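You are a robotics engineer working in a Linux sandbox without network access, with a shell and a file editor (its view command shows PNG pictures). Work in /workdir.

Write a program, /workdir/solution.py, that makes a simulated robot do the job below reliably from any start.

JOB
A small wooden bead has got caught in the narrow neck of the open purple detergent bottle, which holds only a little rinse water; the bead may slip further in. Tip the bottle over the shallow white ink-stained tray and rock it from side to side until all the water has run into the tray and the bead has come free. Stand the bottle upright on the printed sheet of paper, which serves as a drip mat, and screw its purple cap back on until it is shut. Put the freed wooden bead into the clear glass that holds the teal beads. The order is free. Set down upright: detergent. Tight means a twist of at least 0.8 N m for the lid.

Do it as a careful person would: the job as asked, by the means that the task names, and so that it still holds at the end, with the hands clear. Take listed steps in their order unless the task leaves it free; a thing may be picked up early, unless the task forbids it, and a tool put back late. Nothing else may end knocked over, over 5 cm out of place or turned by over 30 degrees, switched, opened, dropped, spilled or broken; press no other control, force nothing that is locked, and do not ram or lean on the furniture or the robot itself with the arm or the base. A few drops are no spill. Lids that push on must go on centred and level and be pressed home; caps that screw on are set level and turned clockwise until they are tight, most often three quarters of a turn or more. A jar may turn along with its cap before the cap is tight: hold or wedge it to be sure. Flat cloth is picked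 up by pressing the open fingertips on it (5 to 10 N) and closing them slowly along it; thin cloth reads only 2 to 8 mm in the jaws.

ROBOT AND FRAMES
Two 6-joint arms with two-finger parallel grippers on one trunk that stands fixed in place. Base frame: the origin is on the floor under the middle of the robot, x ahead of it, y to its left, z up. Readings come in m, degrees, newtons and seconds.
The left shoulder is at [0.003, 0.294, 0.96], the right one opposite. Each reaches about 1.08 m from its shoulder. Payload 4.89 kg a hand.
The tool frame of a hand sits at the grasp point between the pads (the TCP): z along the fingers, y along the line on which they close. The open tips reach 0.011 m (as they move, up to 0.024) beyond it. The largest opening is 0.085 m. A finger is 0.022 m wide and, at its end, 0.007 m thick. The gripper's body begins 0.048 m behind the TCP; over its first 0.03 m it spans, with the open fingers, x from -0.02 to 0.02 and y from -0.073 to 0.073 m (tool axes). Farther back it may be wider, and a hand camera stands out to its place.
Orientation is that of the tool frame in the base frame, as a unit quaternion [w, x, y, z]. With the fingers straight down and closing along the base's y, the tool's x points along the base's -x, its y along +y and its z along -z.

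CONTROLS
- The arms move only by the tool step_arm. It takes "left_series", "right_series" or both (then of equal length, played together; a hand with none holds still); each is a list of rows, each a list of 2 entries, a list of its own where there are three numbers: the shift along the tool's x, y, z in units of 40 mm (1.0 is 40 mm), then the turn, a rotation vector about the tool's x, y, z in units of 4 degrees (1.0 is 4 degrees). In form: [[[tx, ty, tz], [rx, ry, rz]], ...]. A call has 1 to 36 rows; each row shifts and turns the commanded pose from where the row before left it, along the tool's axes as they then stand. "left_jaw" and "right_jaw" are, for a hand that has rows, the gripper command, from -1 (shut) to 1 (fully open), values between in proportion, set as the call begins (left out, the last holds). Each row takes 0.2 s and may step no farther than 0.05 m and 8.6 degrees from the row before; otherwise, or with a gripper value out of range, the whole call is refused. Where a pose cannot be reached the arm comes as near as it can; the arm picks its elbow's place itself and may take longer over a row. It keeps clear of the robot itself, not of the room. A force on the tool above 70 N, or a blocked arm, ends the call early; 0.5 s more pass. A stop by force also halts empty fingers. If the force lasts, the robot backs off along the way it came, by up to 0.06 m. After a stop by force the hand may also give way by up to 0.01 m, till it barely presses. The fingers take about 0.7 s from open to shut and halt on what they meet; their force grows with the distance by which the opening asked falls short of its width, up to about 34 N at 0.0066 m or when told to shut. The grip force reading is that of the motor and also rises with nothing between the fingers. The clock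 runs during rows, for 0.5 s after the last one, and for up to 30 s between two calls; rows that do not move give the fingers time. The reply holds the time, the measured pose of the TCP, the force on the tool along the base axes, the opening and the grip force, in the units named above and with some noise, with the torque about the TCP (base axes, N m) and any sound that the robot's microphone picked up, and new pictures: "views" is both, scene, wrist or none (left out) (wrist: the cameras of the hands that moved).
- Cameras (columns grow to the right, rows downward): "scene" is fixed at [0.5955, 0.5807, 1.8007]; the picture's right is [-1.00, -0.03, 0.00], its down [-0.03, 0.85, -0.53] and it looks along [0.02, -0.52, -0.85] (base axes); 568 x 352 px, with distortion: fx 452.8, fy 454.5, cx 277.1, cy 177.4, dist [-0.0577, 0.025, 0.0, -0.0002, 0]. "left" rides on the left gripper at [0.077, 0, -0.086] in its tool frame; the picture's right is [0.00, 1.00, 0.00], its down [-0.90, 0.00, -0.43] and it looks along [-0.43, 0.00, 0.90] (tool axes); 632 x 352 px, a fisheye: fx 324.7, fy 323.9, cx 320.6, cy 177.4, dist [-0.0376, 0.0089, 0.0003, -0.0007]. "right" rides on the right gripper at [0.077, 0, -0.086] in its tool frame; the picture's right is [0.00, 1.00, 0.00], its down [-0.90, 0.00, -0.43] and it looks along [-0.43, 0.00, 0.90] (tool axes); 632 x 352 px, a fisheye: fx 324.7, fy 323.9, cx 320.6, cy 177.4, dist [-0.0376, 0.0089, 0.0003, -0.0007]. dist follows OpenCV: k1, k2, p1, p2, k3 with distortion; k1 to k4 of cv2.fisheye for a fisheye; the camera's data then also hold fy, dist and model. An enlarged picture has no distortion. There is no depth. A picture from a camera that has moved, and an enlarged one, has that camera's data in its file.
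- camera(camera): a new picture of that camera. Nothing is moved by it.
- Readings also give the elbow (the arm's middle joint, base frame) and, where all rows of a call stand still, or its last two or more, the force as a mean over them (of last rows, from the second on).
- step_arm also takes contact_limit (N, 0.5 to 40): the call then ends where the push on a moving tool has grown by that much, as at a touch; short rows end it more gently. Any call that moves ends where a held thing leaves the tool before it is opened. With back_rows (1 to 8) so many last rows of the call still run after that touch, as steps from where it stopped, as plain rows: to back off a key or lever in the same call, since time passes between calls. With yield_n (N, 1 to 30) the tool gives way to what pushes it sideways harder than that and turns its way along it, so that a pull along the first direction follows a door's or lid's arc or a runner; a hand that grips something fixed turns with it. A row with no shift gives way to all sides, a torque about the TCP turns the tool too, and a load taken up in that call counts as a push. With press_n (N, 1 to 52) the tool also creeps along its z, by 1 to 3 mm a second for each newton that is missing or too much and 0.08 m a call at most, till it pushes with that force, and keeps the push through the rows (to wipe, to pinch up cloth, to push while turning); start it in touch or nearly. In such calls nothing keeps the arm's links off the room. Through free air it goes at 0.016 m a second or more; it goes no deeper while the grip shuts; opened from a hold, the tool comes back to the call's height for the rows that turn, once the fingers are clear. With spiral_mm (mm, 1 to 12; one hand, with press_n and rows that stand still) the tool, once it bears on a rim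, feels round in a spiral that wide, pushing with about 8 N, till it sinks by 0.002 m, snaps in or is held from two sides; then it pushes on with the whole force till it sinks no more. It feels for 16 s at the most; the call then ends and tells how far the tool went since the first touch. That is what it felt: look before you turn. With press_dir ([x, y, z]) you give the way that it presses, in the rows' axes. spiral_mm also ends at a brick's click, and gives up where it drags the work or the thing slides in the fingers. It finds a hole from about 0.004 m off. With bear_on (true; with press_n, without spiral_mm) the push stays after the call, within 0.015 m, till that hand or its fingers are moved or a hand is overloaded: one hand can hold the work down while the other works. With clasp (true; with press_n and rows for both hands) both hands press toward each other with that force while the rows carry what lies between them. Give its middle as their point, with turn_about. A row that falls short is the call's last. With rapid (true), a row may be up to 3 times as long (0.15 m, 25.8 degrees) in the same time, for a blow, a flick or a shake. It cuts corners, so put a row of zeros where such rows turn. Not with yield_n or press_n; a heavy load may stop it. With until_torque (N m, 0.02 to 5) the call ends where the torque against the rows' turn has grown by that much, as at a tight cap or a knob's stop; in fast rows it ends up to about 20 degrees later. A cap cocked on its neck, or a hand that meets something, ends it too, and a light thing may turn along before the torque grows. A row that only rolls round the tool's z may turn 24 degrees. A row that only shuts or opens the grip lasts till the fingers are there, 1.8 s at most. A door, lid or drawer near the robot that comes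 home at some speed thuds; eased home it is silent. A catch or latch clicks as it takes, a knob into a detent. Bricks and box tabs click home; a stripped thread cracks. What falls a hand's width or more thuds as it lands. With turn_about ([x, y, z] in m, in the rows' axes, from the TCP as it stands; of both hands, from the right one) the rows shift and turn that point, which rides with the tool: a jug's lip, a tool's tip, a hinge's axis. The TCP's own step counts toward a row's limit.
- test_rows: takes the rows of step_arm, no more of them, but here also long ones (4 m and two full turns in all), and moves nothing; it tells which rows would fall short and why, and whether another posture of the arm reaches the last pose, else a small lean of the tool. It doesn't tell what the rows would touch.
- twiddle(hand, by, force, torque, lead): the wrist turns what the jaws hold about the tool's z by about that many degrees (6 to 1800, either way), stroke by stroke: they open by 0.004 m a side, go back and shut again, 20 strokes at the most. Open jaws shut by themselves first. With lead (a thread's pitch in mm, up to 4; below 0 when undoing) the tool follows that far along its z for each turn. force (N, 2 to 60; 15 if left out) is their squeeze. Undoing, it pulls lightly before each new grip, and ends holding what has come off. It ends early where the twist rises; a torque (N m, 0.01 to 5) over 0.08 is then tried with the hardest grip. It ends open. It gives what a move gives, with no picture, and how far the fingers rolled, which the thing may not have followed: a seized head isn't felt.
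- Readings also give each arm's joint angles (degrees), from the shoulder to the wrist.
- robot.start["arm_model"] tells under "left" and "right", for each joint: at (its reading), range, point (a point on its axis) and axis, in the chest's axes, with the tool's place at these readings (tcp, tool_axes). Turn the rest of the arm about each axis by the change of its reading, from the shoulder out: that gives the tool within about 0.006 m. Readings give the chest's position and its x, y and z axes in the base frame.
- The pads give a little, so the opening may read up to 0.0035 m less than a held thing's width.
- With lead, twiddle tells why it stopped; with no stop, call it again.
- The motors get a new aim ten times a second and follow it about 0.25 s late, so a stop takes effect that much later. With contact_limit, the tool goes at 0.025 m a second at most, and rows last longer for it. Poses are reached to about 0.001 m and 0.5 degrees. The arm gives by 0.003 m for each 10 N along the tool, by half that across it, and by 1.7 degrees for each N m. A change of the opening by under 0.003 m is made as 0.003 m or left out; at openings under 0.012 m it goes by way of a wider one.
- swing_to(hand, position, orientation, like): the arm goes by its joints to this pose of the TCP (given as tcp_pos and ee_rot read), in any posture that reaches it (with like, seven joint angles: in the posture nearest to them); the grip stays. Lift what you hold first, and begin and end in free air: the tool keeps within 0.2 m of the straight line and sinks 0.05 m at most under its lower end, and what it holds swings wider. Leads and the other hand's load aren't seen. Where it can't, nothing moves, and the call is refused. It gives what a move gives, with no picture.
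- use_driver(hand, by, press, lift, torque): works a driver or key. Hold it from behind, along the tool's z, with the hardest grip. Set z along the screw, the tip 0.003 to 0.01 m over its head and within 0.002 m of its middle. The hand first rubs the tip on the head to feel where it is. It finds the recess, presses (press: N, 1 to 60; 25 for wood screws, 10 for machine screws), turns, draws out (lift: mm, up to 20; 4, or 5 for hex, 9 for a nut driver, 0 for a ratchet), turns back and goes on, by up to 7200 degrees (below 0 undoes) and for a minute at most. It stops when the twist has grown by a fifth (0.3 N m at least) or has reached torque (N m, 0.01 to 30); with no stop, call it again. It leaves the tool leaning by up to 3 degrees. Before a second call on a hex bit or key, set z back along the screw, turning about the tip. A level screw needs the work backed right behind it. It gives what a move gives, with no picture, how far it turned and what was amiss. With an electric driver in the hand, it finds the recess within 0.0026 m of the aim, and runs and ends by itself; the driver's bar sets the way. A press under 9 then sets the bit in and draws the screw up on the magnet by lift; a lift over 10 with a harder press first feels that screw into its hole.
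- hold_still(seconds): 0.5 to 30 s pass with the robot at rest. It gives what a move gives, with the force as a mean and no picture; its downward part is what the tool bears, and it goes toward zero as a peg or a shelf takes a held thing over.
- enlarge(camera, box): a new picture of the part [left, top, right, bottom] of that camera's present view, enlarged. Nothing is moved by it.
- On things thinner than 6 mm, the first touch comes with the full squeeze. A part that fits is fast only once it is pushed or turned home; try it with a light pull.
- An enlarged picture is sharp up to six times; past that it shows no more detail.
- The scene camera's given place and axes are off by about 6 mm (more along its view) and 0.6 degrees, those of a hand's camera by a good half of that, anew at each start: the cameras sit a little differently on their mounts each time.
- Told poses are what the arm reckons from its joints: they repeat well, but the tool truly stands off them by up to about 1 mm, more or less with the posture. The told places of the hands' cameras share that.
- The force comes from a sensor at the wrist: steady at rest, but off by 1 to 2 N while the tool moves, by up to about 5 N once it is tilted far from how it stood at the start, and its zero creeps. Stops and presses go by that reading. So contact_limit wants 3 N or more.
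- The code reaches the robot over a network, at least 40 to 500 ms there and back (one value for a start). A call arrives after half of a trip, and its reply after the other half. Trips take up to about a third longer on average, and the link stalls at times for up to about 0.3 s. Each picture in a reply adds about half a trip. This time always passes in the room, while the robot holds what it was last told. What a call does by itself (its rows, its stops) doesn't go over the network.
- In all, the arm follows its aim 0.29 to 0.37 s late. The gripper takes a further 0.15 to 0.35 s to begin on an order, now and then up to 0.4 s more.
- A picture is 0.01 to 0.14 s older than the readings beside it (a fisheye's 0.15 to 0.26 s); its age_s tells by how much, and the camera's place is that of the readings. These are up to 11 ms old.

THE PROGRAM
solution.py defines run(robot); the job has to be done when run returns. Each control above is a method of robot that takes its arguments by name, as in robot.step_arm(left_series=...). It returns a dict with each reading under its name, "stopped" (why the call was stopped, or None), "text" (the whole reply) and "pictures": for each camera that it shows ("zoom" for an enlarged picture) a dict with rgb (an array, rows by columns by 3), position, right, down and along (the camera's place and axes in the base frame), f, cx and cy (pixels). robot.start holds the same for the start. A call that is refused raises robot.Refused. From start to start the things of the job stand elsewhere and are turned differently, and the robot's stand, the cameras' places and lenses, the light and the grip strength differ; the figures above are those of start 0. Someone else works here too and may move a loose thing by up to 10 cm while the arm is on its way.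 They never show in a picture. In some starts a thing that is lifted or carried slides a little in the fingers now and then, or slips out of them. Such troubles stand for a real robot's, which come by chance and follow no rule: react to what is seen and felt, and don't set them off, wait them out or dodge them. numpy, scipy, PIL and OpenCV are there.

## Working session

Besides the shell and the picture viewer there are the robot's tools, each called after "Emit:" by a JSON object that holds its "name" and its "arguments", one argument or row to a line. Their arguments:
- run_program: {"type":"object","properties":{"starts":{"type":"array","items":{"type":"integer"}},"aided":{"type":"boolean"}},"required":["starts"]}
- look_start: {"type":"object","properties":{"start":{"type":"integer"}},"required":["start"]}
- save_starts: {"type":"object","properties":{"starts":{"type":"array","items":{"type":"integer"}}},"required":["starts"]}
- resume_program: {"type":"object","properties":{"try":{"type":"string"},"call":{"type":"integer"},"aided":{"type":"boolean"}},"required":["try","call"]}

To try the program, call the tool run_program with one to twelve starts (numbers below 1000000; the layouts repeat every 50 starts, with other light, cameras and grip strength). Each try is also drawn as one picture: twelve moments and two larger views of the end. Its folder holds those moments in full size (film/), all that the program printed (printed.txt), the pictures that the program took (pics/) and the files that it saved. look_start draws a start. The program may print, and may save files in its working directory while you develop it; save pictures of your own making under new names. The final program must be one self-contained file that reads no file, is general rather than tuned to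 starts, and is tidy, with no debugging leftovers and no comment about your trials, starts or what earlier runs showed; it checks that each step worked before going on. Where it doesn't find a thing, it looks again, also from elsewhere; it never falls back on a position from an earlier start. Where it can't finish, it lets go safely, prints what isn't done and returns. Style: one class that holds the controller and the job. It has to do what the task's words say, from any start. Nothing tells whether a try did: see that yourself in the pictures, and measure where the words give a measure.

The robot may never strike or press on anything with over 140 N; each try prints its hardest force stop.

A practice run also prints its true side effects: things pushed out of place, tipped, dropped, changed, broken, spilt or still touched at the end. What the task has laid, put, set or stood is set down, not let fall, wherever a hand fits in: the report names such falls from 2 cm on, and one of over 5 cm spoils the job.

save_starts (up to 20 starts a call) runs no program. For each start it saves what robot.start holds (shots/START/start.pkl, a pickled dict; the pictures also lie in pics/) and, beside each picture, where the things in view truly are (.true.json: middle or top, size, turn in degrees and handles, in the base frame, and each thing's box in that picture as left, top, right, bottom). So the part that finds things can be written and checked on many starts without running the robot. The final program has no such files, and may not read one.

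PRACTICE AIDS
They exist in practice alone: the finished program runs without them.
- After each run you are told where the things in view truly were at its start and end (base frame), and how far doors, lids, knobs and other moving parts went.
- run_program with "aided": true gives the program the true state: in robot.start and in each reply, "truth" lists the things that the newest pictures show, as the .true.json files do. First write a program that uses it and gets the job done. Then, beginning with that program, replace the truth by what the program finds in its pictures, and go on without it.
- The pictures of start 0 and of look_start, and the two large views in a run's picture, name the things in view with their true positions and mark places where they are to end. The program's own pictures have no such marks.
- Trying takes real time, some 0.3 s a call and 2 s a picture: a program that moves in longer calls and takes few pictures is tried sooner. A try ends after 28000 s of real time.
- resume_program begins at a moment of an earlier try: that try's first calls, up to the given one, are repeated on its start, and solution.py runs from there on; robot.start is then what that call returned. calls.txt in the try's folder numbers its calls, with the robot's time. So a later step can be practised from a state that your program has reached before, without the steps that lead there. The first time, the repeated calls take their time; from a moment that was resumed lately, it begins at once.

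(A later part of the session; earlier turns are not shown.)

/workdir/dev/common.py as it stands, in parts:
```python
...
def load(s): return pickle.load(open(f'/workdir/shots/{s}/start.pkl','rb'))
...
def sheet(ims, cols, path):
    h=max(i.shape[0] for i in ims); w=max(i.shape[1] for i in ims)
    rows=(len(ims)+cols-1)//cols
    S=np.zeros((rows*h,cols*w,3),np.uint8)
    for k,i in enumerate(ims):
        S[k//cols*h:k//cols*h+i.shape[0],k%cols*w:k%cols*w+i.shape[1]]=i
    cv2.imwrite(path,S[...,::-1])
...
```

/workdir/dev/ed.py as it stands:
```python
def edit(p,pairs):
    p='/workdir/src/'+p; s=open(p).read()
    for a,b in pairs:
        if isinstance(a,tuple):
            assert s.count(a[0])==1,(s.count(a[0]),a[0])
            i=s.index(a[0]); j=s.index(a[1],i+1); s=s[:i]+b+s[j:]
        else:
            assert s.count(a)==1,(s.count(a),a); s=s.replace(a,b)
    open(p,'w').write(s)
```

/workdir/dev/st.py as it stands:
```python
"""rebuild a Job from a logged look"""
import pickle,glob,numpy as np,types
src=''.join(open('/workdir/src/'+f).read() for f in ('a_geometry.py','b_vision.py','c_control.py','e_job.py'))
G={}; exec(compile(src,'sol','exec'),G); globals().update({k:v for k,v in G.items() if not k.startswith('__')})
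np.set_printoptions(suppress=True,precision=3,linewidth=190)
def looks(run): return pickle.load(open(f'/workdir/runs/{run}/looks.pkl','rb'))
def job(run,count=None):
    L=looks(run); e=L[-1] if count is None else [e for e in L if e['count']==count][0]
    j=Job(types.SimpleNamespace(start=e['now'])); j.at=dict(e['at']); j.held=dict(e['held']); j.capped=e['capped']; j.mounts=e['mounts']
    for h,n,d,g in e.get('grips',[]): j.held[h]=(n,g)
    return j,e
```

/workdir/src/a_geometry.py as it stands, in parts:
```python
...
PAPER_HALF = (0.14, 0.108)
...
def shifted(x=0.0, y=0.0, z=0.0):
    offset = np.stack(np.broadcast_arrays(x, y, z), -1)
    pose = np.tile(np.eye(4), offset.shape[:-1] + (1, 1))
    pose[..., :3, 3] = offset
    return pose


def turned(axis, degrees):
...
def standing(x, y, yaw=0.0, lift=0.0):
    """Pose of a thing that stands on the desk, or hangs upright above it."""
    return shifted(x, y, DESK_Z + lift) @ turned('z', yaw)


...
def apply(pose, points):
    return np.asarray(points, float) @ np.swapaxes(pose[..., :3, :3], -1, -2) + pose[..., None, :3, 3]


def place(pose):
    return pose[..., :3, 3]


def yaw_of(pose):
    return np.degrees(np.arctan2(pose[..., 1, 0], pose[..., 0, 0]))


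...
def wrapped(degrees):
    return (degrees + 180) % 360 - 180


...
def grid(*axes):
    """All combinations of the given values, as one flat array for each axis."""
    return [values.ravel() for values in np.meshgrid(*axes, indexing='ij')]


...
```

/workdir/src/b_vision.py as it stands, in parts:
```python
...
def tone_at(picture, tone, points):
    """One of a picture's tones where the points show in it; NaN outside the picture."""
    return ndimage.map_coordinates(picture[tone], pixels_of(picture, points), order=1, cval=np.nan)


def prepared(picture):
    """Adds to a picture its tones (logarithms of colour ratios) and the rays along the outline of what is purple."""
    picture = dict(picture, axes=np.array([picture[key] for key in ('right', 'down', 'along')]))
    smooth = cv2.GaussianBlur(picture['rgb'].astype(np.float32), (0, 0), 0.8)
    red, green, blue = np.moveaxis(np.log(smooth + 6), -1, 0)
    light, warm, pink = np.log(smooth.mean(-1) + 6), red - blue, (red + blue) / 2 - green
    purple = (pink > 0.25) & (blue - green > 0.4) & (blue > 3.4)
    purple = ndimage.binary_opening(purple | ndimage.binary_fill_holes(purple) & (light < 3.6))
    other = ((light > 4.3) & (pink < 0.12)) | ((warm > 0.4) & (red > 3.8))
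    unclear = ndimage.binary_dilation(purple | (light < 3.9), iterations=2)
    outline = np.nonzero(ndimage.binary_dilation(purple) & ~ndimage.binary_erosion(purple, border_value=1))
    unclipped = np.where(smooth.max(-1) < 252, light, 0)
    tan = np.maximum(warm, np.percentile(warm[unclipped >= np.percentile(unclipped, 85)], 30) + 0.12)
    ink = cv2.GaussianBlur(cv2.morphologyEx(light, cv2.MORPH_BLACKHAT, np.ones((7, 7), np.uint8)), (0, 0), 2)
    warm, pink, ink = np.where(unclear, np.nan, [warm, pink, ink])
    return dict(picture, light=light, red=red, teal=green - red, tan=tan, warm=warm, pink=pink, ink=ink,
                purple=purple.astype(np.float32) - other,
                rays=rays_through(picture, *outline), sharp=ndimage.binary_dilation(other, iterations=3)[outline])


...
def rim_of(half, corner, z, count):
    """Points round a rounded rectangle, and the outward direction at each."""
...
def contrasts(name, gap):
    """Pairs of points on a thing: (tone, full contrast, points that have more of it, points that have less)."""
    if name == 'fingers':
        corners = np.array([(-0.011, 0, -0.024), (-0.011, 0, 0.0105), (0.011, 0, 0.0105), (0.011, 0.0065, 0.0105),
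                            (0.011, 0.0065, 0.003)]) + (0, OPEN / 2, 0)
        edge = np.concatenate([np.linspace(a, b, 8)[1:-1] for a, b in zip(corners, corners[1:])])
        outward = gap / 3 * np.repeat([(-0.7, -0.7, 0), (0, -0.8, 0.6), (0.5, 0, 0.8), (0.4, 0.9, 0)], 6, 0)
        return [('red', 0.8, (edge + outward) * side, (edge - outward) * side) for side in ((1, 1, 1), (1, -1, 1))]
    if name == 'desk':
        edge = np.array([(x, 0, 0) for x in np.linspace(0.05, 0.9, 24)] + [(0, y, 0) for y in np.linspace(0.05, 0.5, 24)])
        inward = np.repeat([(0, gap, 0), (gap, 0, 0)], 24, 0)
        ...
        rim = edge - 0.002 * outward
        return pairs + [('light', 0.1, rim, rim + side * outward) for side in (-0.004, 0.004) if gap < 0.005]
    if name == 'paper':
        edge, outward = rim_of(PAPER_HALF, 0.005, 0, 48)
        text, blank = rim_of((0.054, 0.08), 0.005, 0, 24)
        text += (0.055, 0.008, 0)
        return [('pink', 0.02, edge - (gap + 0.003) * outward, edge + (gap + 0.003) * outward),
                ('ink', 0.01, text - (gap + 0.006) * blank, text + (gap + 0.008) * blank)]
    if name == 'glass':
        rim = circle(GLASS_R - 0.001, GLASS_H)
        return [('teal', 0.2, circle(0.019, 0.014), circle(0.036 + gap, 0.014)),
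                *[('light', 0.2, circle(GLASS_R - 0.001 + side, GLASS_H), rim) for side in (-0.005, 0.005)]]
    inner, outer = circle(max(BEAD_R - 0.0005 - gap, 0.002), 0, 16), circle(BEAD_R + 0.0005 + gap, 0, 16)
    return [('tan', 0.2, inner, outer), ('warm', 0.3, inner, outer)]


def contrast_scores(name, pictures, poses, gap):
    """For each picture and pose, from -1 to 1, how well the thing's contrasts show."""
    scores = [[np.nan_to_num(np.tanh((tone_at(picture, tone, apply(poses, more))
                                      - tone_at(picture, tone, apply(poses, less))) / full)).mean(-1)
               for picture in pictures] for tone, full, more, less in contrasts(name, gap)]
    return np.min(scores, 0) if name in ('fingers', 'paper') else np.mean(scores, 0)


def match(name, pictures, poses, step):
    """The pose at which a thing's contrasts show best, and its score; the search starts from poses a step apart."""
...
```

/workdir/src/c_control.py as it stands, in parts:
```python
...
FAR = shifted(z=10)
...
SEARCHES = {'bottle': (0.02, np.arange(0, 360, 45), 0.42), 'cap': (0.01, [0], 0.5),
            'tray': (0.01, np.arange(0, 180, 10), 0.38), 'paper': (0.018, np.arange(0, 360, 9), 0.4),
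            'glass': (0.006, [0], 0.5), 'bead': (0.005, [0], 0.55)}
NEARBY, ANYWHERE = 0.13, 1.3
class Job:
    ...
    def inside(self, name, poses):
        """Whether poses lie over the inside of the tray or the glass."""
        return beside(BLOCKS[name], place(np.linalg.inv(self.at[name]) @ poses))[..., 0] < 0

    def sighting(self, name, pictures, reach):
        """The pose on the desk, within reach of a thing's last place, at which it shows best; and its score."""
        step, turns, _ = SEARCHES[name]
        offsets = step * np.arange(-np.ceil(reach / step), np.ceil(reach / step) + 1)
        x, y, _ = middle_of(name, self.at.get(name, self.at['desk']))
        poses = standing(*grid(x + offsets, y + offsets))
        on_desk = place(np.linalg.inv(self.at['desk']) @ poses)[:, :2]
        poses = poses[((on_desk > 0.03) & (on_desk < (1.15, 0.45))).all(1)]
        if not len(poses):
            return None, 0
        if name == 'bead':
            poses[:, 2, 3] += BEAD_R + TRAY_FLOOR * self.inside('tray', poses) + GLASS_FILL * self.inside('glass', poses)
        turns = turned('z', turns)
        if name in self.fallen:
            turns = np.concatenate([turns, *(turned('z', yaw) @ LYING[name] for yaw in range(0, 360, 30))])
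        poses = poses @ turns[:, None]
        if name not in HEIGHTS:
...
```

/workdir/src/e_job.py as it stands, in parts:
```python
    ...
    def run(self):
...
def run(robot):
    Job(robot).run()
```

View /tmp/o.png

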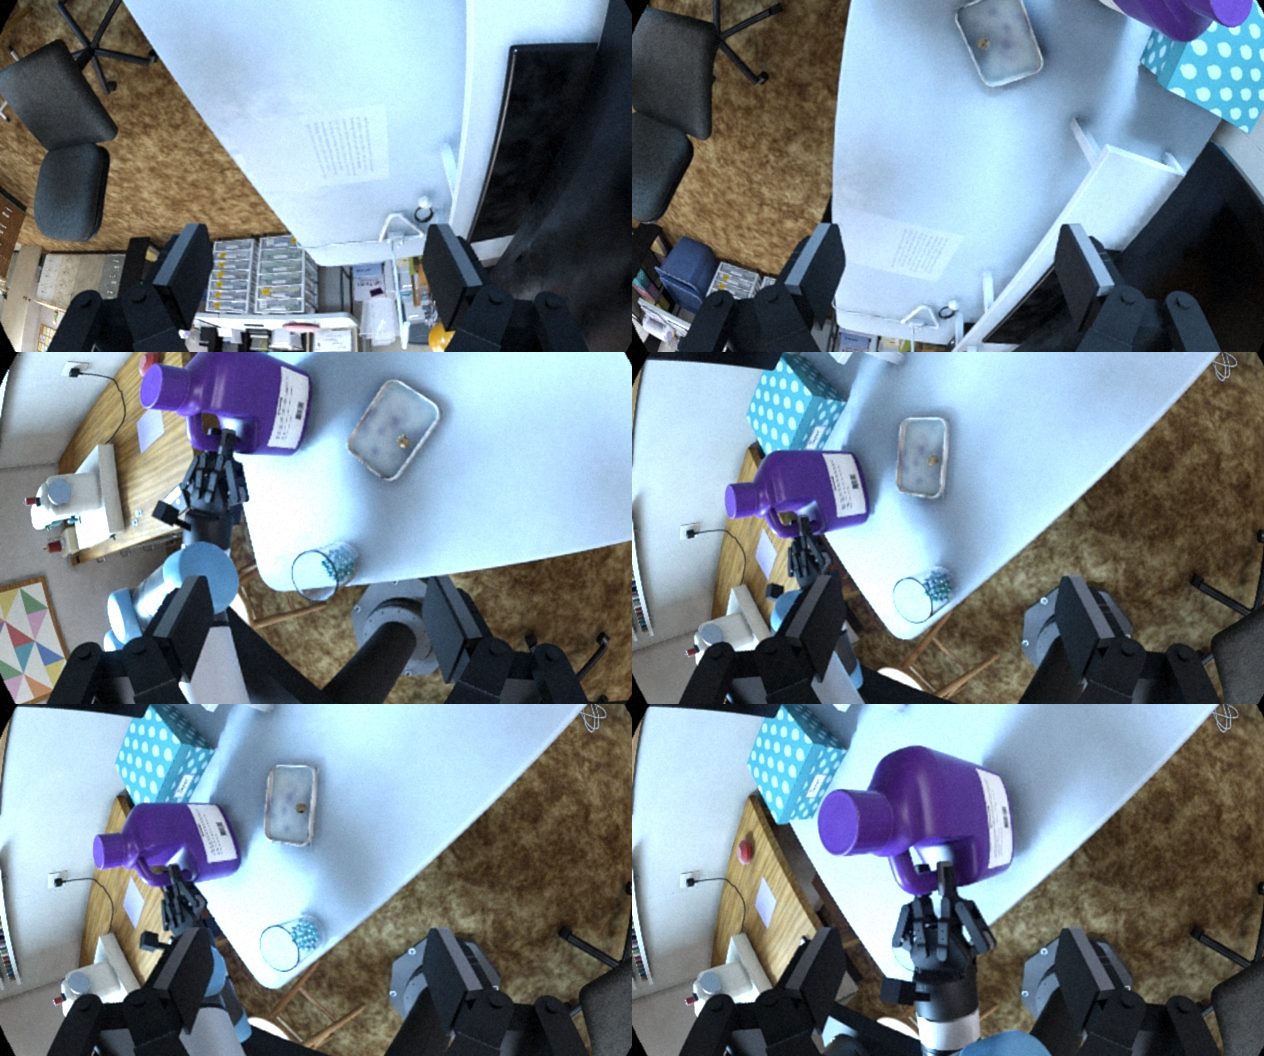

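```bash
cd /workdir/dev; export OMP_NUM_THREADS=1 OPENBLAS_NUM_THREADS=1; cat > ep2.py <<'E'
"""edge tones at the true paper pose, for each camera picture"""
from st import *
import sys,cv2
bead,paper=pickle.load(open('/tmp/set.pkl','rb'))
def true_paper(run):
    for e in looks(run):
        if 'paper' in e['true']: return e['true']['paper']
TP={}; out=[]
for e in paper:
    if e['run'][:3] in('023','030'): continue
    if e['run'] not in TP: TP[e['run']]=true_paper(e['run'])
    t=TP[e['run']]
    if t is None: continue
    for h in e['shots']:
        if e.get('survey') and h=='left' or not e.get('survey') and h=='right': continue
        out.append(dict(e,h=h,t=t))
pickle.dump(out,open('/tmp/pp.pkl','wb')); print(len(out),out[0]['t'])
for e in out:
    P=prepared(e['shots'][e['h']]); t=e['t']
    best=max((match('paper',[P],standing(*t['centre'][:2],t['yaw']+k)[None],.003) for k in (0,180)),key=lambda f:f[1])
    pose=standing(*t['centre'][:2],t['yaw'])
    edge,outward=rim_of(PAPER_HALF,.005,0,48)
    sm=np.log(cv2.GaussianBlur(P['rgb'].astype(np.float32),(0,0),.8)+6)
    d=[]
    for c in range(3):
        P['c']=sm[...,c]; d.append(tone_at(P,'c',apply(pose,edge-.008*outward))-tone_at(P,'c',apply(pose,edge+.008*outward)))
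    d=np.array(d); P['c']=P['rgb'].max(-1).astype(float)
    print(e['run'][4:],e['h'][0],e['count'],'rgb',np.nanmedian(d,1).round(3),'lvl',np.nanmedian(tone_at(P,'c',apply(pose,edge*.9))).round(),'s',round(best[1],2),'yaw',round(wrapped(yaw_of(best[0])-t['yaw'])))
E
python3 ep2.py 2>&1 | grep -v Warn | head -80
```

```text
57 {'name': 'paper sheet', 'centre': [1.047, -0.177, 0.74], 'corners': [[1.081, -0.004, 0.74], [0.87, -0.187, 0.74], [1.012, -0.35, 0.74], [1.223, -0.167, 0.74]], 'top_z': 0.741, 'own_corners': [[0.87, -0.187, 0.74], [1.012, -0.35, 0.74], [1.223, -0.167, 0.74], [1.081, -0.004, 0.74]], 'lies_open': 1.0}
Traceback (most recent call last):
  File "/workdir/dev/ep2.py", line 20, in <module>
    best=max((match('paper',[P],standing(*t['centre'][:2],t['yaw']+k)[None],.003) for k in (0,180)),key=lambda f:f[1])
  File "/workdir/dev/ep2.py", line 20, in <genexpr>
    best=max((match('paper',[P],standing(*t['centre'][:2],t['yaw']+k)[None],.003) for k in (0,180)),key=lambda f:f[1])
                                                          ~^^^^^^^
KeyError: 'yaw'
```

```bash
cd /workdir/dev; export OMP_NUM_THREADS=1 OPENBLAS_NUM_THREADS=1; sed -i "s/        if 'paper' in e\['true'\]: return e\['true'\]\['paper'\]/        if 'paper' in e['true']:\n            t=dict(e['true']['paper']); c=np.array(t['own_corners']); d=c[2]-c[1]; t['yaw']=np.degrees(np.arctan2(d[1],d[0])); return t/" ep2.py; python3 ep2.py 2>&1 | grep -v Warn | head -80
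```

```text
  print(e['run'][4:],e['h'][0],e['count'],'rgb',np.nanmedian(d,1).round(3),'lvl',np.nanmedian(tone_at(P,'c',apply(pose,edge*.9))).round(),'s',round(best[1],2),'yaw',round(wrapped(yaw_of(best[0])-t['yaw'])))
57 {'name': 'paper sheet', 'centre': [1.047, -0.177, 0.74], 'corners': [[1.081, -0.004, 0.74], [0.87, -0.187, 0.74], [1.012, -0.35, 0.74], [1.223, -0.167, 0.74]], 'top_z': 0.741, 'own_corners': [[0.87, -0.187, 0.74], [1.012, -0.35, 0.74], [1.223, -0.167, 0.74], [1.081, -0.004, 0.74]], 'lies_open': 1.0, 'yaw': np.float64(40.93505269225728)}
start1 r 4 rgb [0.046 0.031 0.038] lvl 233.0 s 0.24 yaw -1
start1 l 114 rgb [0.085 0.058 0.071] lvl 205.0 s 0.7 yaw 0
start11 r 4 rgb [0.079 0.05  0.059] lvl 218.0 s 0.59 yaw 0
start11 l 113 rgb [0.076 0.045 0.055] lvl 227.0 s 0.67 yaw 0
start12 r 4 rgb [0.019 0.004 0.004] lvl 197.0 s 0.41 yaw 0
start13 r 4 rgb [0.075 0.053 0.06 ] lvl 237.0 s 0.45 yaw 1
start13 l 115 rgb [0.041 0.028 0.041] lvl 206.0 s 0.53 yaw 0
start16 r 4 rgb [0.064 0.049 0.053] lvl 193.0 s 0.47 yaw 0
start16 l 116 rgb [0.048 0.032 0.047] lvl 181.0 s 0.47 yaw 1
start19 r 4 rgb [0.039 0.035 0.04 ] lvl 211.0 s 0.34 yaw 0
start19 l 190 rgb [0.066 0.041 0.047] lvl 212.0 s 0.66 yaw 1
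start21 r 4 rgb [0.072 0.043 0.055] lvl 227.0 s 0.64 yaw 0
start21 l 117 rgb [0.071 0.048 0.059] lvl 176.0 s 0.68 yaw 0
start35 r 4 rgb [0.076 0.051 0.064] lvl 212.0 s 0.51 yaw 1
start35 l 113 rgb [0.084 0.053 0.059] lvl 146.0 s 0.66 yaw 1
start37 r 4 rgb [0.077 0.047 0.06 ] lvl 225.0 s 0.66 yaw 0
start37 l 117 rgb [0.115 0.079 0.091] lvl 145.0 s 0.71 yaw 0
start38 r 4 rgb [0.077 0.05  0.061] lvl 196.0 s 0.67 yaw 1
start38 l 114 rgb [0.076 0.044 0.06 ] lvl 188.0 s 0.66 yaw 0
start39 r 4 rgb [0.087 0.058 0.072] lvl 210.0 s 0.43 yaw -1
start39 l 118 rgb [0.043 0.028 0.039] lvl 193.0 s 0.52 yaw -1
start7 r 4 rgb [0.073 0.049 0.062] lvl 192.0 s 0.58 yaw 1
start7 l 113 rgb [0.09  0.061 0.076] lvl 232.0 s 0.69 yaw 0
start2 r 4 rgb [0.047 0.031 0.04 ] lvl 213.0 s 0.37 yaw -1
start2 l 199 rgb [0.077 0.051 0.062] lvl 202.0 s 0.66 yaw 1
start3 r 4 rgb [0.078 0.053 0.063] lvl 241.0 s 0.67 yaw 0
start3 l 188 rgb [0.08  0.05  0.062] lvl 209.0 s 0.75 yaw 0
start4 r 4 rgb [0.077 0.05  0.064] lvl 212.0 s 0.41 yaw 1
start4 l 179 rgb [0.068 0.046 0.056] lvl 153.0 s 0.63 yaw 0
start105 r 4 rgb [0.092 0.059 0.072] lvl 217.0 s 0.73 yaw 0
start105 l 96 rgb [0.085 0.058 0.067] lvl 182.0 s 0.67 yaw 1
start106 r 4 rgb [0.053 0.028 0.037] lvl 219.0 s 0.47 yaw -1
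start106 l 145 rgb [0.094 0.065 0.078] lvl 217.0 s 0.71 yaw 0
start108 r 4 rgb [0.044 0.023 0.026] lvl 175.0 s 0.4 yaw -1
start108 l 111 rgb [0.034 0.021 0.043] lvl 184.0 s 0.59 yaw 0
start109 r 4 rgb [0.072 0.049 0.06 ] lvl 222.0 s 0.58 yaw 0
start109 l 113 rgb [0.095 0.068 0.078] lvl 180.0 s 0.63 yaw 0
start110 r 4 rgb [0.039 0.028 0.031] lvl 216.0 s 0.57 yaw 0
start110 l 113 rgb [0.069 0.044 0.054] lvl 212.0 s 0.6 yaw 1
start114 r 4 rgb [0.074 0.046 0.055] lvl 234.0 s 0.65 yaw 0
start114 l 111 rgb [0.091 0.061 0.077] lvl 205.0 s 0.66 yaw 0
start115 r 4 rgb [0.058 0.039 0.029] lvl 208.0 s 0.41 yaw -1
start115 l 195 rgb [0.034 0.021 0.001] lvl 254.0 s -0.05 yaw 1
start115 l 197 rgb [0.051 0.036 0.003] lvl 254.0 s -0.05 yaw 0
start115 l 199 rgb [nan nan nan] lvl nan s 0.0 yaw -1
start115 l 201 rgb [nan nan nan] lvl nan s 0.0 yaw -1
start115 l 226 rgb [nan nan nan] lvl nan s 0.0 yaw -1
start115 l 231 rgb [nan nan nan] lvl nan s 0.0 yaw -1
start115 l 238 rgb [nan nan nan] lvl nan s 0.0 yaw -1
start117 r 4 rgb [0.083 0.06  0.067] lvl 221.0 s 0.54 yaw -1
start118 r 4 rgb [0.076 0.051 0.061] lvl 219.0 s 0.65 yaw 0
start120 r 4 rgb [0.088 0.06  0.05 ] lvl 254.0 s 0.27 yaw 1
start120 l 147 rgb [0.096 0.067 0.084] lvl 186.0 s 0.64 yaw 0
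start122 r 4 rgb [0.082 0.058 0.072] lvl 239.0 s 0.57 yaw 1
start122 l 98 rgb [0.059 0.044 0.059] lvl 221.0 s 0.61 yaw 0
start123 r 4 rgb [0.074 0.054 0.066] lvl 204.0 s 0.59 yaw 0
start123 l 115 rgb [0.092 0.064 0.076] lvl 156.0 s 0.7 yaw -1
```

```bash
cd /workdir/dev; export OMP_NUM_THREADS=1 OPENBLAS_NUM_THREADS=1; cat > ep3.py <<'E'
from st import *
import sys,cv2,warnings
from multiprocessing import Pool
warnings.simplefilter('ignore')
S=pickle.load(open('/tmp/pp.pkl','rb'))
old=G['contrasts']
def variant(v):
    def contrasts(name,gap):
        if name!='paper': return old(name,gap)
        edge, outward = rim_of(PAPER_HALF, 0.005, 0, 48)
        text, blank = rim_of((0.054, 0.08), 0.005, 0, 24)
        text += (0.055, 0.008, 0)
        a,b=edge - (gap + 0.003) * outward, edge + (gap + 0.003) * outward
        ink=('ink', 0.01, text - (gap + 0.006) * blank, text + (gap + 0.008) * blank)
        return {'pink':[('pink',.02,a,b),ink],'rg':[('rg',.02,a,b),ink],'mix':[('mix',.035,a,b),ink],'dim':[('dim',.04,a,b),ink]}[v]
    return contrasts
def one(e):
    P=prepared(e['shots'][e['h']]); t=e['t']
    sm=cv2.GaussianBlur(P['rgb'].astype(np.float32),(0,0),.8); L=np.log(sm+6); bad=np.isnan(P['pink'])
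    P['rg']=np.where(bad,np.nan,L[...,0]-L[...,1]); P['mix']=P['rg']+.3*P['light']; P['dim']=np.where(bad,np.nan,L.min(-1))
    x,y=grid(np.arange(0.03,1.15,.018),np.arange(.03,.45,.018)); c=place(e['at']['desk']@shifted(x,y)); 
    d=np.linalg.norm(c[:,:2]-t['centre'][:2],axis=1); turns=turned('z',np.arange(0,360,9))
    r=[]
    for v in V:
        G['contrasts']=variant(v); row=[]
        for keep in (d<.13,d>.15):
            poses=(standing(*c[keep,:2].T)@turns[:,None]).reshape(-1,4,4)
            pose,s=match('paper',[P],poses,.018); row+=[round(float(s),2),round(1000*np.linalg.norm(place(pose)[:2]-t['centre'][:2]))]
            if keep is not None and len(row)==4: row[3]=round(1000*np.linalg.norm(place(pose)[:2]-place(e['at'].get('tray',FAR))[:2]))
        r.append(row)
    return e['run'][9:]+e['h'][0]+str(e['count']),r
V=sys.argv[1:]
with Pool(2) as p: R=p.map(one,S)
for k,v in enumerate(V):
    print(v,'TRUE low/off',sorted((r[k][0],r[k][1],n) for n,r in R if r[k][0]<.55 or r[k][1]>15))
    print(v,'FALSE',sorted(((r[k][2],r[k][3],n) for n,r in R),reverse=True)[:10])
E
time python3 ep3.py pink rg mix dim
```

```text
pink TRUE low/off [(0.07, 135, '115l199'), (0.12, 123, '115l238'), (0.14, 114, '115l231'), (0.16, 126, '115l226'), (0.16, 128, '115l201'), (0.2, 91, '115l197'), (0.33, 9, '120r4'), (0.35, 28, '115l195'), (0.46, 6, '115r4'), (0.51, 7, '4r4'), (0.52, 11, '1r4'), (0.53, 8, '106r4'), (0.54, 1, '117r4'), (0.54, 6, '16l116'), (0.54, 9, '13r4'), (0.54, 10, '108r4'), (0.54, 10, '2r4'), (0.69, 16, '19r4')]
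pink FALSE [(0.47, 151, '123r4'), (0.44, 49, '115l201'), (0.43, 348, '115l231'), (0.43, 86, '115l226'), (0.41, 365, '114r4'), (0.4, 433, '120r4'), (0.4, 361, '1r4'), (0.39, 350, '115l238'), (0.39, 294, '21r4'), (0.38, 399, '106r4')]
rg TRUE low/off [(0.07, 126, '115l199'), (0.14, 126, '115l226'), (0.14, 133, '115l238'), (0.16, 127, '115l231'), (0.19, 115, '115l201'), (0.42, 4, '16l116'), (0.43, 6, '115l195'), (0.47, 5, '39l118'), (0.5, 2, '108l111'), (0.5, 3, '122l98'), (0.5, 6, '13l115'), (0.53, 8, '106r4'), (0.54, 8, '4r4'), (0.54, 10, '13r4'), (0.54, 12, '2r4'), (0.55, 16, '1r4'), (0.75, 18, '19r4')]
rg FALSE [(0.49, 117, '37r4'), (0.48, 83, '12r4'), (0.47, 265, '115l199'), (0.46, 474, '122r4'), (0.44, 266, '115l226'), (0.44, 101, '7r4'), (0.42, 230, '115l201'), (0.41, 315, '120r4'), (0.4, 305, '21r4'), (0.4, 160, '19r4')]
mix TRUE low/off [(0.04, 120, '115l199'), (0.07, 135, '115l226'), (0.1, 131, '115l201'), (0.1, 134, '115l231'), (0.11, 134, '115l238'), (0.39, 6, '115l195'), (0.43, 6, '16l116'), (0.44, 3, '108l111'), (0.46, 5, '39l118'), (0.48, 5, '13l115'), (0.53, 8, '106r4'), (0.54, 8, '4r4'), (0.54, 10, '13r4'), (0.54, 12, '2r4'), (0.55, 16, '1r4'), (0.75, 18, '19r4')]
mix FALSE [(0.48, 269, '39r4'), (0.48, 108, '109r4'), (0.47, 95, '11r4'), (0.47, 85, '12r4'), (0.46, 101, '7r4'), (0.45, 234, '115l199'), (0.44, 339, '114r4'), (0.44, 95, '123r4'), (0.43, 419, '120r4'), (0.43, 246, '115l226')]
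dim TRUE low/off [(0.05, 125, '115l199'), (0.17, 134, '115l226'), (0.18, 92, '115l201'), (0.2, 127, '115l231'), (0.21, 128, '115l238'), (0.51, 18, '108l111'), (0.53, 8, '106r4'), (0.54, 8, '4r4'), (0.54, 10, '13r4'), (0.54, 12, '2r4'), (0.54, 18, '39l118'), (0.55, 16, '1r4'), (0.75, 18, '19r4')]
dim FALSE [(0.61, 225, '115l226'), (0.54, 87, '11r4'), (0.53, 233, '115l201'), (0.53, 38, '37r4'), (0.53, 25, '7r4'), (0.52, 111, '109r4'), (0.52, 96, '12r4'), (0.51, 268, '39r4'), (0.49, 98, '123r4'), (0.47, 914, '122r4')]
real	2m22.179s
user	3m40.833s
sys	0m30.000s
```

```bash
cd /workdir/dev; export OMP_NUM_THREADS=1 OPENBLAS_NUM_THREADS=1; cat > ep4.py <<'E'
from st import *
import cv2,warnings
from common import sheet
warnings.simplefilter('ignore')
S=pickle.load(open('/tmp/pp.pkl','rb')); ims=[]
for e in S:
    n=e['run'][9:]+e['h'][0]+str(e['count'])
    P=prepared(e['shots'][e['h']]); t=e['t']; pose=standing(*t['centre'][:2],t['yaw'])
    x,y=grid(np.linspace(.01,.1,5),np.linspace(-.06,.075,7)); pts=np.stack([x,y,0*x],1)
    a=tone_at(P,'ink',apply(pose,pts)); b=tone_at(P,'ink',apply(pose,pts*(-1,1,1)-(.02,0,0)))
    if np.isfinite(a).any(): print(n,np.nanpercentile(a,[10,50]).round(3),np.nanpercentile(b,[50,90]).round(3),end=' | ')
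    if n in('115l195','115l201','115r4','16l116','108l111','1r4'):
        ims.append(cv2.applyColorMap(np.nan_to_num(np.clip(P['ink']/.12,0,1)*255).astype(np.uint8),cv2.COLORMAP_VIRIDIS)[...,::-1])
sheet(ims,2,'/tmp/o.png')
E
python3 ep4.py
```

```text
1r4 [0.006 0.01 ] [0.006 0.008] | 1l114 [0.023 0.028] [0.001 0.003] | 11r4 [0.002 0.006] [0.001 0.002] | 11l113 [0.021 0.032] [0.002 0.003] | 12r4 [0.003 0.009] [0.002 0.003] | 13r4 [0.005 0.009] [0.004 0.005] | 13l115 [0.018 0.021] [0.004 0.006] | 16r4 [0.015 0.02 ] [0.001 0.004] | 16l116 [0.017 0.022] [0.005 0.008] | 19r4 [0.004 0.009] [0.003 0.004] | 19l190 [0.011 0.017] [0.003 0.005] | 21r4 [0.009 0.015] [0.003 0.009] | 21l117 [0.025 0.036] [0.004 0.005] | 35r4 [0.006 0.014] [0.    0.002] | 35l113 [0.02  0.026] [0.005 0.007] | 37r4 [0.005 0.011] [0.002 0.008] | 37l117 [0.029 0.035] [0.005 0.01 ] | 38r4 [0.01  0.018] [0.005 0.008] | 38l114 [0.025 0.032] [0.006 0.01 ] | 39r4 [0.006 0.01 ] [0.005 0.007] | 39l118 [0.023 0.029] [0.003 0.005] | 7r4 [0.006 0.012] [0.003 0.006] | 7l113 [0.022 0.028] [0.001 0.002] | 2r4 [0.003 0.007] [0.001 0.003] | 2l199 [0.026 0.031] [0.006 0.008] | 3r4 [0.006 0.014] [0.005 0.006] | 3l188 [0.016 0.023] [0.001 0.002] | 4r4 [0.005 0.008] [0.007 0.009] | 4l179 [0.013 0.019] [0.006 0.009] | 105r4 [0.013 0.018] [0.001 0.003] | 105l96 [0.019 0.025] [0.004 0.006] | 106r4 [0.003 0.008] [0.001 0.002] | 106l145 [0.022 0.029] [0.004 0.007] | 108r4 [0.005 0.011] [0.003 0.005] | 108l111 [0.019 0.023] [0.005 0.006] | 109r4 [0.009 0.014] [0.002 0.003] | 109l113 [0.025 0.032] [0.005 0.007] | 110r4 [0.004 0.009] [0.001 0.002] | 110l113 [0.025 0.03 ] [0.005 0.007] | 114r4 [0.007 0.011] [0.001 0.002] | 114l111 [0.018 0.028] [0.001 0.003] | 115r4 [0.005 0.008] [0.001 0.002] | 115l195 [0.016 0.022] [0.004 0.007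] | 115l197 [0.011 0.015] [0.004 0.006] | 117r4 [0.01  0.015] [0.003 0.005] | 118r4 [0.009 0.015] [0.002 0.003] | 120r4 [0.009 0.014] [0.001 0.002] | 120l147 [0.023 0.03 ] [0.002 0.003] | 122r4 [0.006 0.011] [0.006 0.009] | 122l98 [0.025 0.03 ] [0.006 0.009] | 123r4 [0.005 0.013] [0.004 0.006] | 123l115 [0.02  0.029] [0.001 0.002] | 
```

View /tmp/o.png

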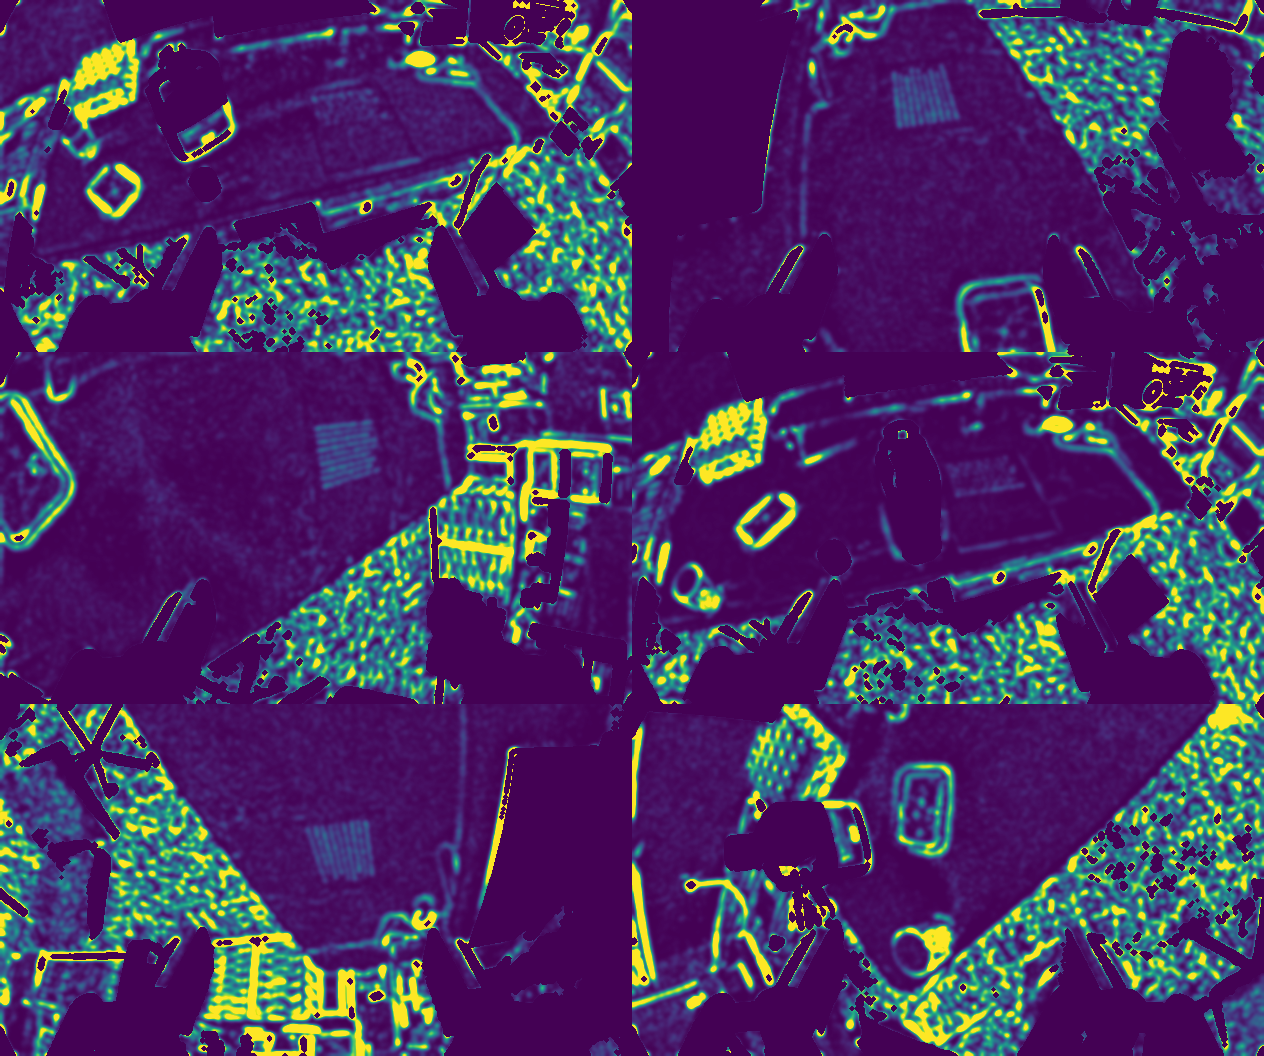

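```bash
cd /workdir/dev; export OMP_NUM_THREADS=1 OPENBLAS_NUM_THREADS=1; cp -r ../src backup/src_039 2>/dev/null; python3 - <<'E'
from ed import edit
edit('b_vision.py',[
("""    warm, pink, ink = np.where(unclear, np.nan, [warm, pink, ink])
    return dict(picture, light=light, red=red, teal=green - red, tan=tan, warm=warm, pink=pink, ink=ink,
""","""    ink[ndimage.binary_dilation(ink > 0.075, iterations=6)] = np.nan       # print is fainter than the edges of things
    warm, rosy, ink = np.where(unclear, np.nan, [warm, red - green, ink])
    return dict(picture, light=light, red=red, teal=green - red, tan=tan, warm=warm, rosy=rosy, ink=ink,
"""),
(("        text, blank = rim_of((0.054","    if name == 'glass'"),"""        text, blank = rim_of((0.054, 0.08), 0.005, 0, 24)
        lines = np.transpose(grid(np.linspace(0.02, 0.09, 4), np.linspace(-0.055, 0.07, 6), [0]))
        text += (0.055, 0.008, 0)
        return [('rosy', 0.02, edge - (gap + 0.003) * outward, edge + (gap + 0.003) * outward),
                ('ink', 0.012, text - (gap + 0.006) * blank, text + (gap + 0.008) * blank),
                ('ink', 0.012, lines, lines - (0.125, 0, 0))]
"""),
("name in ('fingers', 'paper')","name == 'fingers'"),
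])
E
cat > ep3.py <<'E'
from st import *
import sys,cv2,warnings
from multiprocessing import Pool
warnings.simplefilter('ignore')
S=[e for e in pickle.load(open('/tmp/pp.pkl','rb')) if e['h']=='left']
bead,paper=pickle.load(open('/tmp/set.pkl','rb'))
T={e['run']:e['t'] for e in S}
S+=[dict(e,h='left',t=T[e['run']],extra=1) for e in bead[::3] if e['run'] in T]
def one(e):
    P=prepared(e['shots'][e['h']]); t=e['t']
    x,y=grid(np.arange(0.03,1.15,.018),np.arange(.03,.45,.018)); c=place(e['at']['desk']@shifted(x,y)); 
    d=np.linalg.norm(c[:,:2]-t['centre'][:2],axis=1); turns=turned('z',np.arange(0,360,9)); row=[]
    for keep in (d<.13,d>.18):
        poses=(standing(*c[keep,:2].T)@turns[:,None]).reshape(-1,4,4)
        pose,s=match('paper',[P],poses,.018); row+=[round(float(s),2),round(1000*np.linalg.norm(place(pose)[:2]-t['centre'][:2]))]
    flip=match('paper',[P],(standing(*t['centre'][:2],t['yaw'])@shifted(.11,.016)@turned('z',180))[None],.009)[1]
    return e['run'][9:]+e['h'][0]+str(e['count'])+'x'*('extra' in e),row,round(float(flip),2)
with Pool(2) as p: R=p.map(one,S)
print('TRUE',sorted((r[0],r[1],f,n) for n,r,f in R if r[0]>.3))
print('FALSE',sorted(((r[2],r[3],n) for n,r,f in R),reverse=True)[:10])
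E
time python3 ep3.py
```

```text
TRUE [(0.44, 125, 0.41, '3l149x'), (0.69, 9, 0.53, '115l197'), (0.7, 5, 0.59, '115l195'), (0.7, 6, 0.64, '16l116'), (0.75, 3, 0.59, '13l115'), (0.76, 3, 0.58, '108l111'), (0.78, 2, 0.61, '122l98'), (0.78, 6, 0.62, '39l118'), (0.79, 8, 0.52, '4l179'), (0.82, 1, 0.55, '115l89x'), (0.82, 3, 0.63, '105l96'), (0.82, 6, 0.58, '19l190'), (0.84, 2, 0.66, '2l199'), (0.85, 3, 0.64, '38l114'), (0.86, 2, 0.63, '123l115'), (0.86, 2, 0.66, '21l117'), (0.86, 3, 0.65, '7l113'), (0.86, 5, 0.64, '120l147'), (0.87, 1, 0.56, '115l77x'), (0.87, 1, 0.58, '115l83x'), (0.87, 4, 0.64, '11l113'), (0.88, 2, 0.64, '1l114'), (0.88, 4, 0.66, '109l113'), (0.88, 7, 0.61, '35l113'), (0.88, 7, 0.64, '110l113'), (0.89, 1, 0.64, '114l111'), (0.89, 2, 0.66, '106l145'), (0.9, 1, 0.64, '3l188'), (0.91, 4, 0.65, '37l117')]
FALSE [(0.4, 513, '122l98'), (0.35, 287, '120l147'), (0.35, 268, '37l117'), (0.35, 243, '4l179'), (0.34, 277, '109l113'), (0.32, 517, '115l226'), (0.31, 602, '108l132x'), (0.31, 551, '120l108x'), (0.31, 532, '115l201'), (0.3, 293, '105l96')]
real	0m40.229s
user	1m0.235s
sys	0m8.626s
```

```bash
cd /workdir/dev; export OMP_NUM_THREADS=1 OPENBLAS_NUM_THREADS=1; python3 - <<'E'
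from ed import edit
edit('c_control.py',[("np.arange(0, 360, 9), 0.4)","np.arange(0, 360, 9), 0.55)"),
("""        poses = poses[((on_desk > 0.03) & (on_desk < (1.15, 0.45))).all(1)]
""","""        poses = poses[((on_desk > 0.03) & (on_desk < (1.15, 0.45))).all(1) | (name == 'bead' and self.inside('tray', poses))]
""")])
E
cat > ep5.py <<'E'
from st import *
import os,warnings
from multiprocessing import Pool
warnings.simplefilter('ignore')
def one(run):
    L=looks(run); E=[e for e in L if any(s[0]=='paper' and s[1]>.001 for s in e.get('sightings',[]))]
    T=[e['true']['paper'] for e in L if 'paper' in e['true']]
    if len(E)<3 or not T or '115' in run: return None
    out=[]
    for e in E[-2:]:
        j=Job(types.SimpleNamespace(start=e['now'])); j.at=dict(e['at']); P=prepared(e['shots']['left'])
        j.at['paper']=shifted(.06,.05)@j.at['paper']
        pose,s=j.sighting('paper',[P],NEARBY); out.append((round(float(s),2),round(1000*np.linalg.norm(place(pose)[:2]-T[0]['centre'][:2])),round(float(j.sighting('paper',[P],.001)[1]),2)))
    return run[4:],out
with Pool(2) as p:
    for r in p.map(one,[os.path.basename(r) for r in sorted(glob.glob('/workdir/runs/03[589]_*'))]):
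        if r: print(r)
E
python3 ep5.py
```

```text
('start1', [(0.5, 2, 0.35), (0.46, 3, 0.28)])
('start11', [(0.45, 3, 0.32), (0.4, 1, 0.26)])
('start13', [(0.46, 5, 0.32), (0.43, 6, 0.28)])
('start16', [(0.49, 6, 0.29), (0.45, 6, 0.28)])
('start19', [(0.44, 5, 0.27), (0.41, 4, 0.26)])
('start21', [(0.52, 2, 0.41), (0.5, 0, 0.4)])
('start35', [(0.53, 4, 0.41), (0.51, 3, 0.4)])
('start37', [(0.46, 1, 0.31), (0.41, 3, 0.32)])
('start38', [(0.45, 43, 0.3), (0.38, 2, 0.26)])
('start39', [(0.52, 114, 0.37), (0.47, 120, 0.38)])
('start7', [(0.44, 5, 0.27), (0.39, 3, 0.27)])
('start2', [(0.46, 2, 0.31), (0.44, 3, 0.29)])
('start3', [(0.51, 1, 0.3), (0.49, 3, 0.29)])
('start4', [(0.51, 6, 0.39), (0.53, 5, 0.3)])
('start105', [(0.47, 2, 0.3), (0.4, 5, 0.25)])
('start106', [(0.46, 3, 0.31), (0.39, 6, 0.27)])
('start108', [(0.42, 4, 0.35), (0.34, 2, 0.28)])
('start109', [(0.45, 5, 0.33), (0.45, 8, 0.33)])
('start110', [(0.52, 5, 0.34), (0.49, 5, 0.3)])
('start114', [(0.44, 0, 0.27), (0.44, 1, 0.27)])
('start120', [(0.44, 3, 0.29), (0.41, 5, 0.24)])
('start122', [(0.44, 6, 0.27), (0.38, 2, 0.23)])
('start123', [(0.45, 2, 0.31), (0.42, 2, 0.27)])
```

```bash
cd /workdir/dev; export OMP_NUM_THREADS=1 OPENBLAS_NUM_THREADS=1; grep -l "left the tool\|no longer\|slipped\|thud" ../runs/0[23]*/dev.txt | head -20; for r in 035_start19 035_start21 039_start117 035_start16; do echo == $r; grep -n "TEXT\|MOVED" ../runs/$r/dev.txt | head -6 | cut -c1-260; done; cat tr.py
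```

```text
../runs/023_start16/dev.txt
../runs/023_start39/dev.txt
../runs/024_start39/dev.txt
../runs/030_start35/dev.txt
../runs/030_start39/dev.txt
../runs/030_start7/dev.txt
../runs/033_start16/dev.txt
../runs/035_start1/dev.txt
../runs/035_start19/dev.txt
../runs/035_start7/dev.txt
../runs/039_start117/dev.txt
== 035_start19
3:[26 66s] MOVED bottle left [0. 2. 5.] tilt 1 _bottle/take_handle/turn_bottle/transfer
6:[50 128s] MOVED bottle right [-5.  0. -1.] tilt 4 empty_bottle/pour
9:[56 139s] MOVED bottle right [ 1. -5. -1.] tilt 90 empty_bottle/pour/tip
12:[95 246s] TEXT cap_bottle/bring_cap/go_to_any ['heard: thud', 'stopped in row 12 (left hand): the held thing left the tool; the commanded pose is now the measured one']
13:[95 246s] MOVED cap left [  17. -151.  226.] tilt 0 cap_bottle/bring_cap/go_to_any
17:[177 467s] TEXT cap_bottle/seat_cap ['stopped in row 10 (left hand): it sank and bears again, or is held from two sides; the commanded pose is now the measured one']
== 035_start21
8:[62 178s] MOVED bottle right [ 3. -5.  0.] tilt 160 empty_bottle/pour
10:[66 198s] MOVED bottle right [-4. -3. -1.] tilt 5 stand_bottle/carry_to_any/view/go_to_any
12:[104 321s] TEXT cap_bottle/seat_cap ['stopped in row 10 (left hand): it sank and bears again, or is held from two sides; the commanded pose is now the measured one']
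14:[124 377s] MOVED bottle right [-6.  2. -1.] tilt 6 and_on_paper/carry_to_paper/carry_to_any
== 039_start117
1:[18 42s] MOVED bottle right [-18.  -0. -13.] tilt 0 empty_bottle/lift_bottle/hover
3:[46 120s] MOVED bottle right [-1. -5. -9.] tilt 163 empty_bottle/pour
4:[70 189s] TEXT cap_bottle/bring_cap/go_to_any ['heard: thud, thud', 'stopped in row 12 (left hand): the held thing left the tool; the commanded pose is now the measured one']
== 035_start16
3:[51 134s] MOVED bottle right [ 2. -5. -1.] tilt 111 empty_bottle/pour/tip
4:[67 195s] MOVED bottle right [-3. -5. -1.] tilt 1 empty_bottle/stand_bottle/carry_to_any
5:[103 296s] TEXT cap_bottle/seat_cap ['stopped in row 10 (left hand): it sank and bears again, or is held from two sides; the commanded pose is now the measured one']
7:[112 315s] TEXT cap_bottle/let_go/set_jaws ["left hand out of reach, approached as far as the arm can: row 1 (row 1: the arm can't take that pose from this posture; short by 0"]
8:[124 357s] MOVED bottle right [-4.  3. -1.] tilt 2 and_on_paper/carry_to_paper/carry_to_any
import pickle,sys,numpy as np
np.set_printoptions(suppress=True,precision=2,linewidth=200)
def trace(run): return pickle.load(open(f'/workdir/runs/{run}/trace.pkl','rb'))
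if __name__=='__main__':
    run,a,b,h=sys.argv[1],int(sys.argv[2]),int(sys.argv[3]),sys.argv[4]
    for t in trace(run):
        n=t['now']
        if a<=t['count']<=b and not t['where'].endswith('look'):
            b_=[x for x in n.get('truth') or [] if x['name']==(sys.argv[5] if len(sys.argv)>5 else 'laundry detergent')]
            print(t['count'],'%.0f'%n['t'],t['where'][-24:],np.round(n[h+'_tcp_pos'],3).tolist(),'F',np.array(n[h+'_force']),'M',np.array(n[h+'_moment']),'w',n[h+'_grip_width'],n[h+'_gripper_force'],(b_[0]['centre'],b_[0].get('tilt')) if b_ else '')
```

```bash
cd /workdir/dev; export OMP_NUM_THREADS=1 OPENBLAS_NUM_THREADS=1; python3 tr.py 035_start19 92 96 left lid | cut -c1-220; python3 tr.py 039_start117 67 71 left lid | cut -c1-220; python3 tr.py 039_start106 30 60 right | cut -c1-220 | grep -n "pour" | head -8; grep -n "end\b\|lid" ../runs/039_start117/*.txt | head -5 | cut -c1-200; python3 - <<'E'
from st import *
for r in ('035_start19','039_start117'):
    j,e=job(r); print(place(j.at['desk']),yaw_of(j.at['desk']), place(j.at.get('bottle',FAR)))
E
```

```text
92 238 bottle/take_cap/close_on [0.684, -0.021, 0.766] F [ 0.2 -0.2  0.3] M [0.02 0.02 0.03] w 0.0852 0.0 ([0.686, -0.021, 0.76], 0)
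93 240 ke_cap/close_on/set_jaws [0.684, -0.021, 0.766] F [ 0.  -0.1  0.4] M [ 0.   -0.01  0.02] w 0.0576 32.7 ([0.686, -0.021, 0.76], 0)
94 243 cap_bottle/take_cap [0.684, -0.021, 0.856] F [ 0.2  0.3 -0.9] M [-0.06  0.03  0.  ] w 0.0576 32.4 ([0.686, -0.021, 0.85], 0)
95 246 ttle/bring_cap/go_to_any [0.723, -0.023, 0.98] F [ 0.  -0.1 -0.7] M [ 0.   -0.01  0.  ] w 0.0 12.8 ([0.801, -0.172, 0.76], 0)
96 249 ar_hands/let_go/set_jaws [0.723, -0.024, 0.98] F [ 0.1  0.1 -0.7] M [-0.03 -0.01  0.01] w 0.0852 0.0 ([0.801, -0.172, 0.76], 0)
67 180 bottle/take_cap/close_on [0.687, -0.02, 0.766] F [-0.1  0.1  1.4] M [-0.02 -0.01 -0.01] w 0.0853 0.2 ([0.686, -0.021, 0.76], 0)
68 182 ke_cap/close_on/set_jaws [0.687, -0.02, 0.766] F [-0.5  0.3  1.7] M [-0.05 -0.05  0.  ] w 0.0577 44.2 ([0.686, -0.02, 0.76], 0)
69 185 cap_bottle/take_cap [0.688, -0.021, 0.856] F [-0.3  0.3  0.5] M [-0.04 -0.02 -0.01] w 0.0577 43.1 ([0.687, -0.021, 0.85], 0)
70 189 ttle/bring_cap/go_to_any [0.719, -0.037, 0.932] F [-0.2  0.6  0. ] M [-0.11 -0.02 -0.01] w 0.0025 0.1 
71 191 ar_hands/let_go/set_jaws [0.719, -0.037, 0.932] F [0.2 0.5 0.3] M [-0.06  0.03  0.  ] w 0.0849 0.1 
4:36 93 ttle/pour/view/go_to_any [0.792, -0.04, 0.915] F [ 2.1 -1.5 -1. ] M [-0.08  0.22  0.32] w 0.0239 41.4 ([0.858, -0.021, 0.899], 1)
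5:39 99 empty_bottle/pour [0.655, 0.093, 0.948] F [ 0.9 -0.4 -2.4] M [-0.01  0.09  0.08] w 0.0239 42.3 ([0.694, 0.134, 0.897], 16)
6:42 102 empty_bottle/pour/tip [0.655, 0.093, 0.947] F [ 0.9 -0.2 -1.6] M [-0.02  0.11  0.1 ] w 0.0239 41.5 ([0.694, 0.134, 0.895], 16)
[0.271 0.3   0.74 ] -45.56588424210451 [ 1.008 -0.211  0.74 ]
[0.271 0.299 0.74 ] -45.14147106052612 [0.783 0.129 0.74 ]
```

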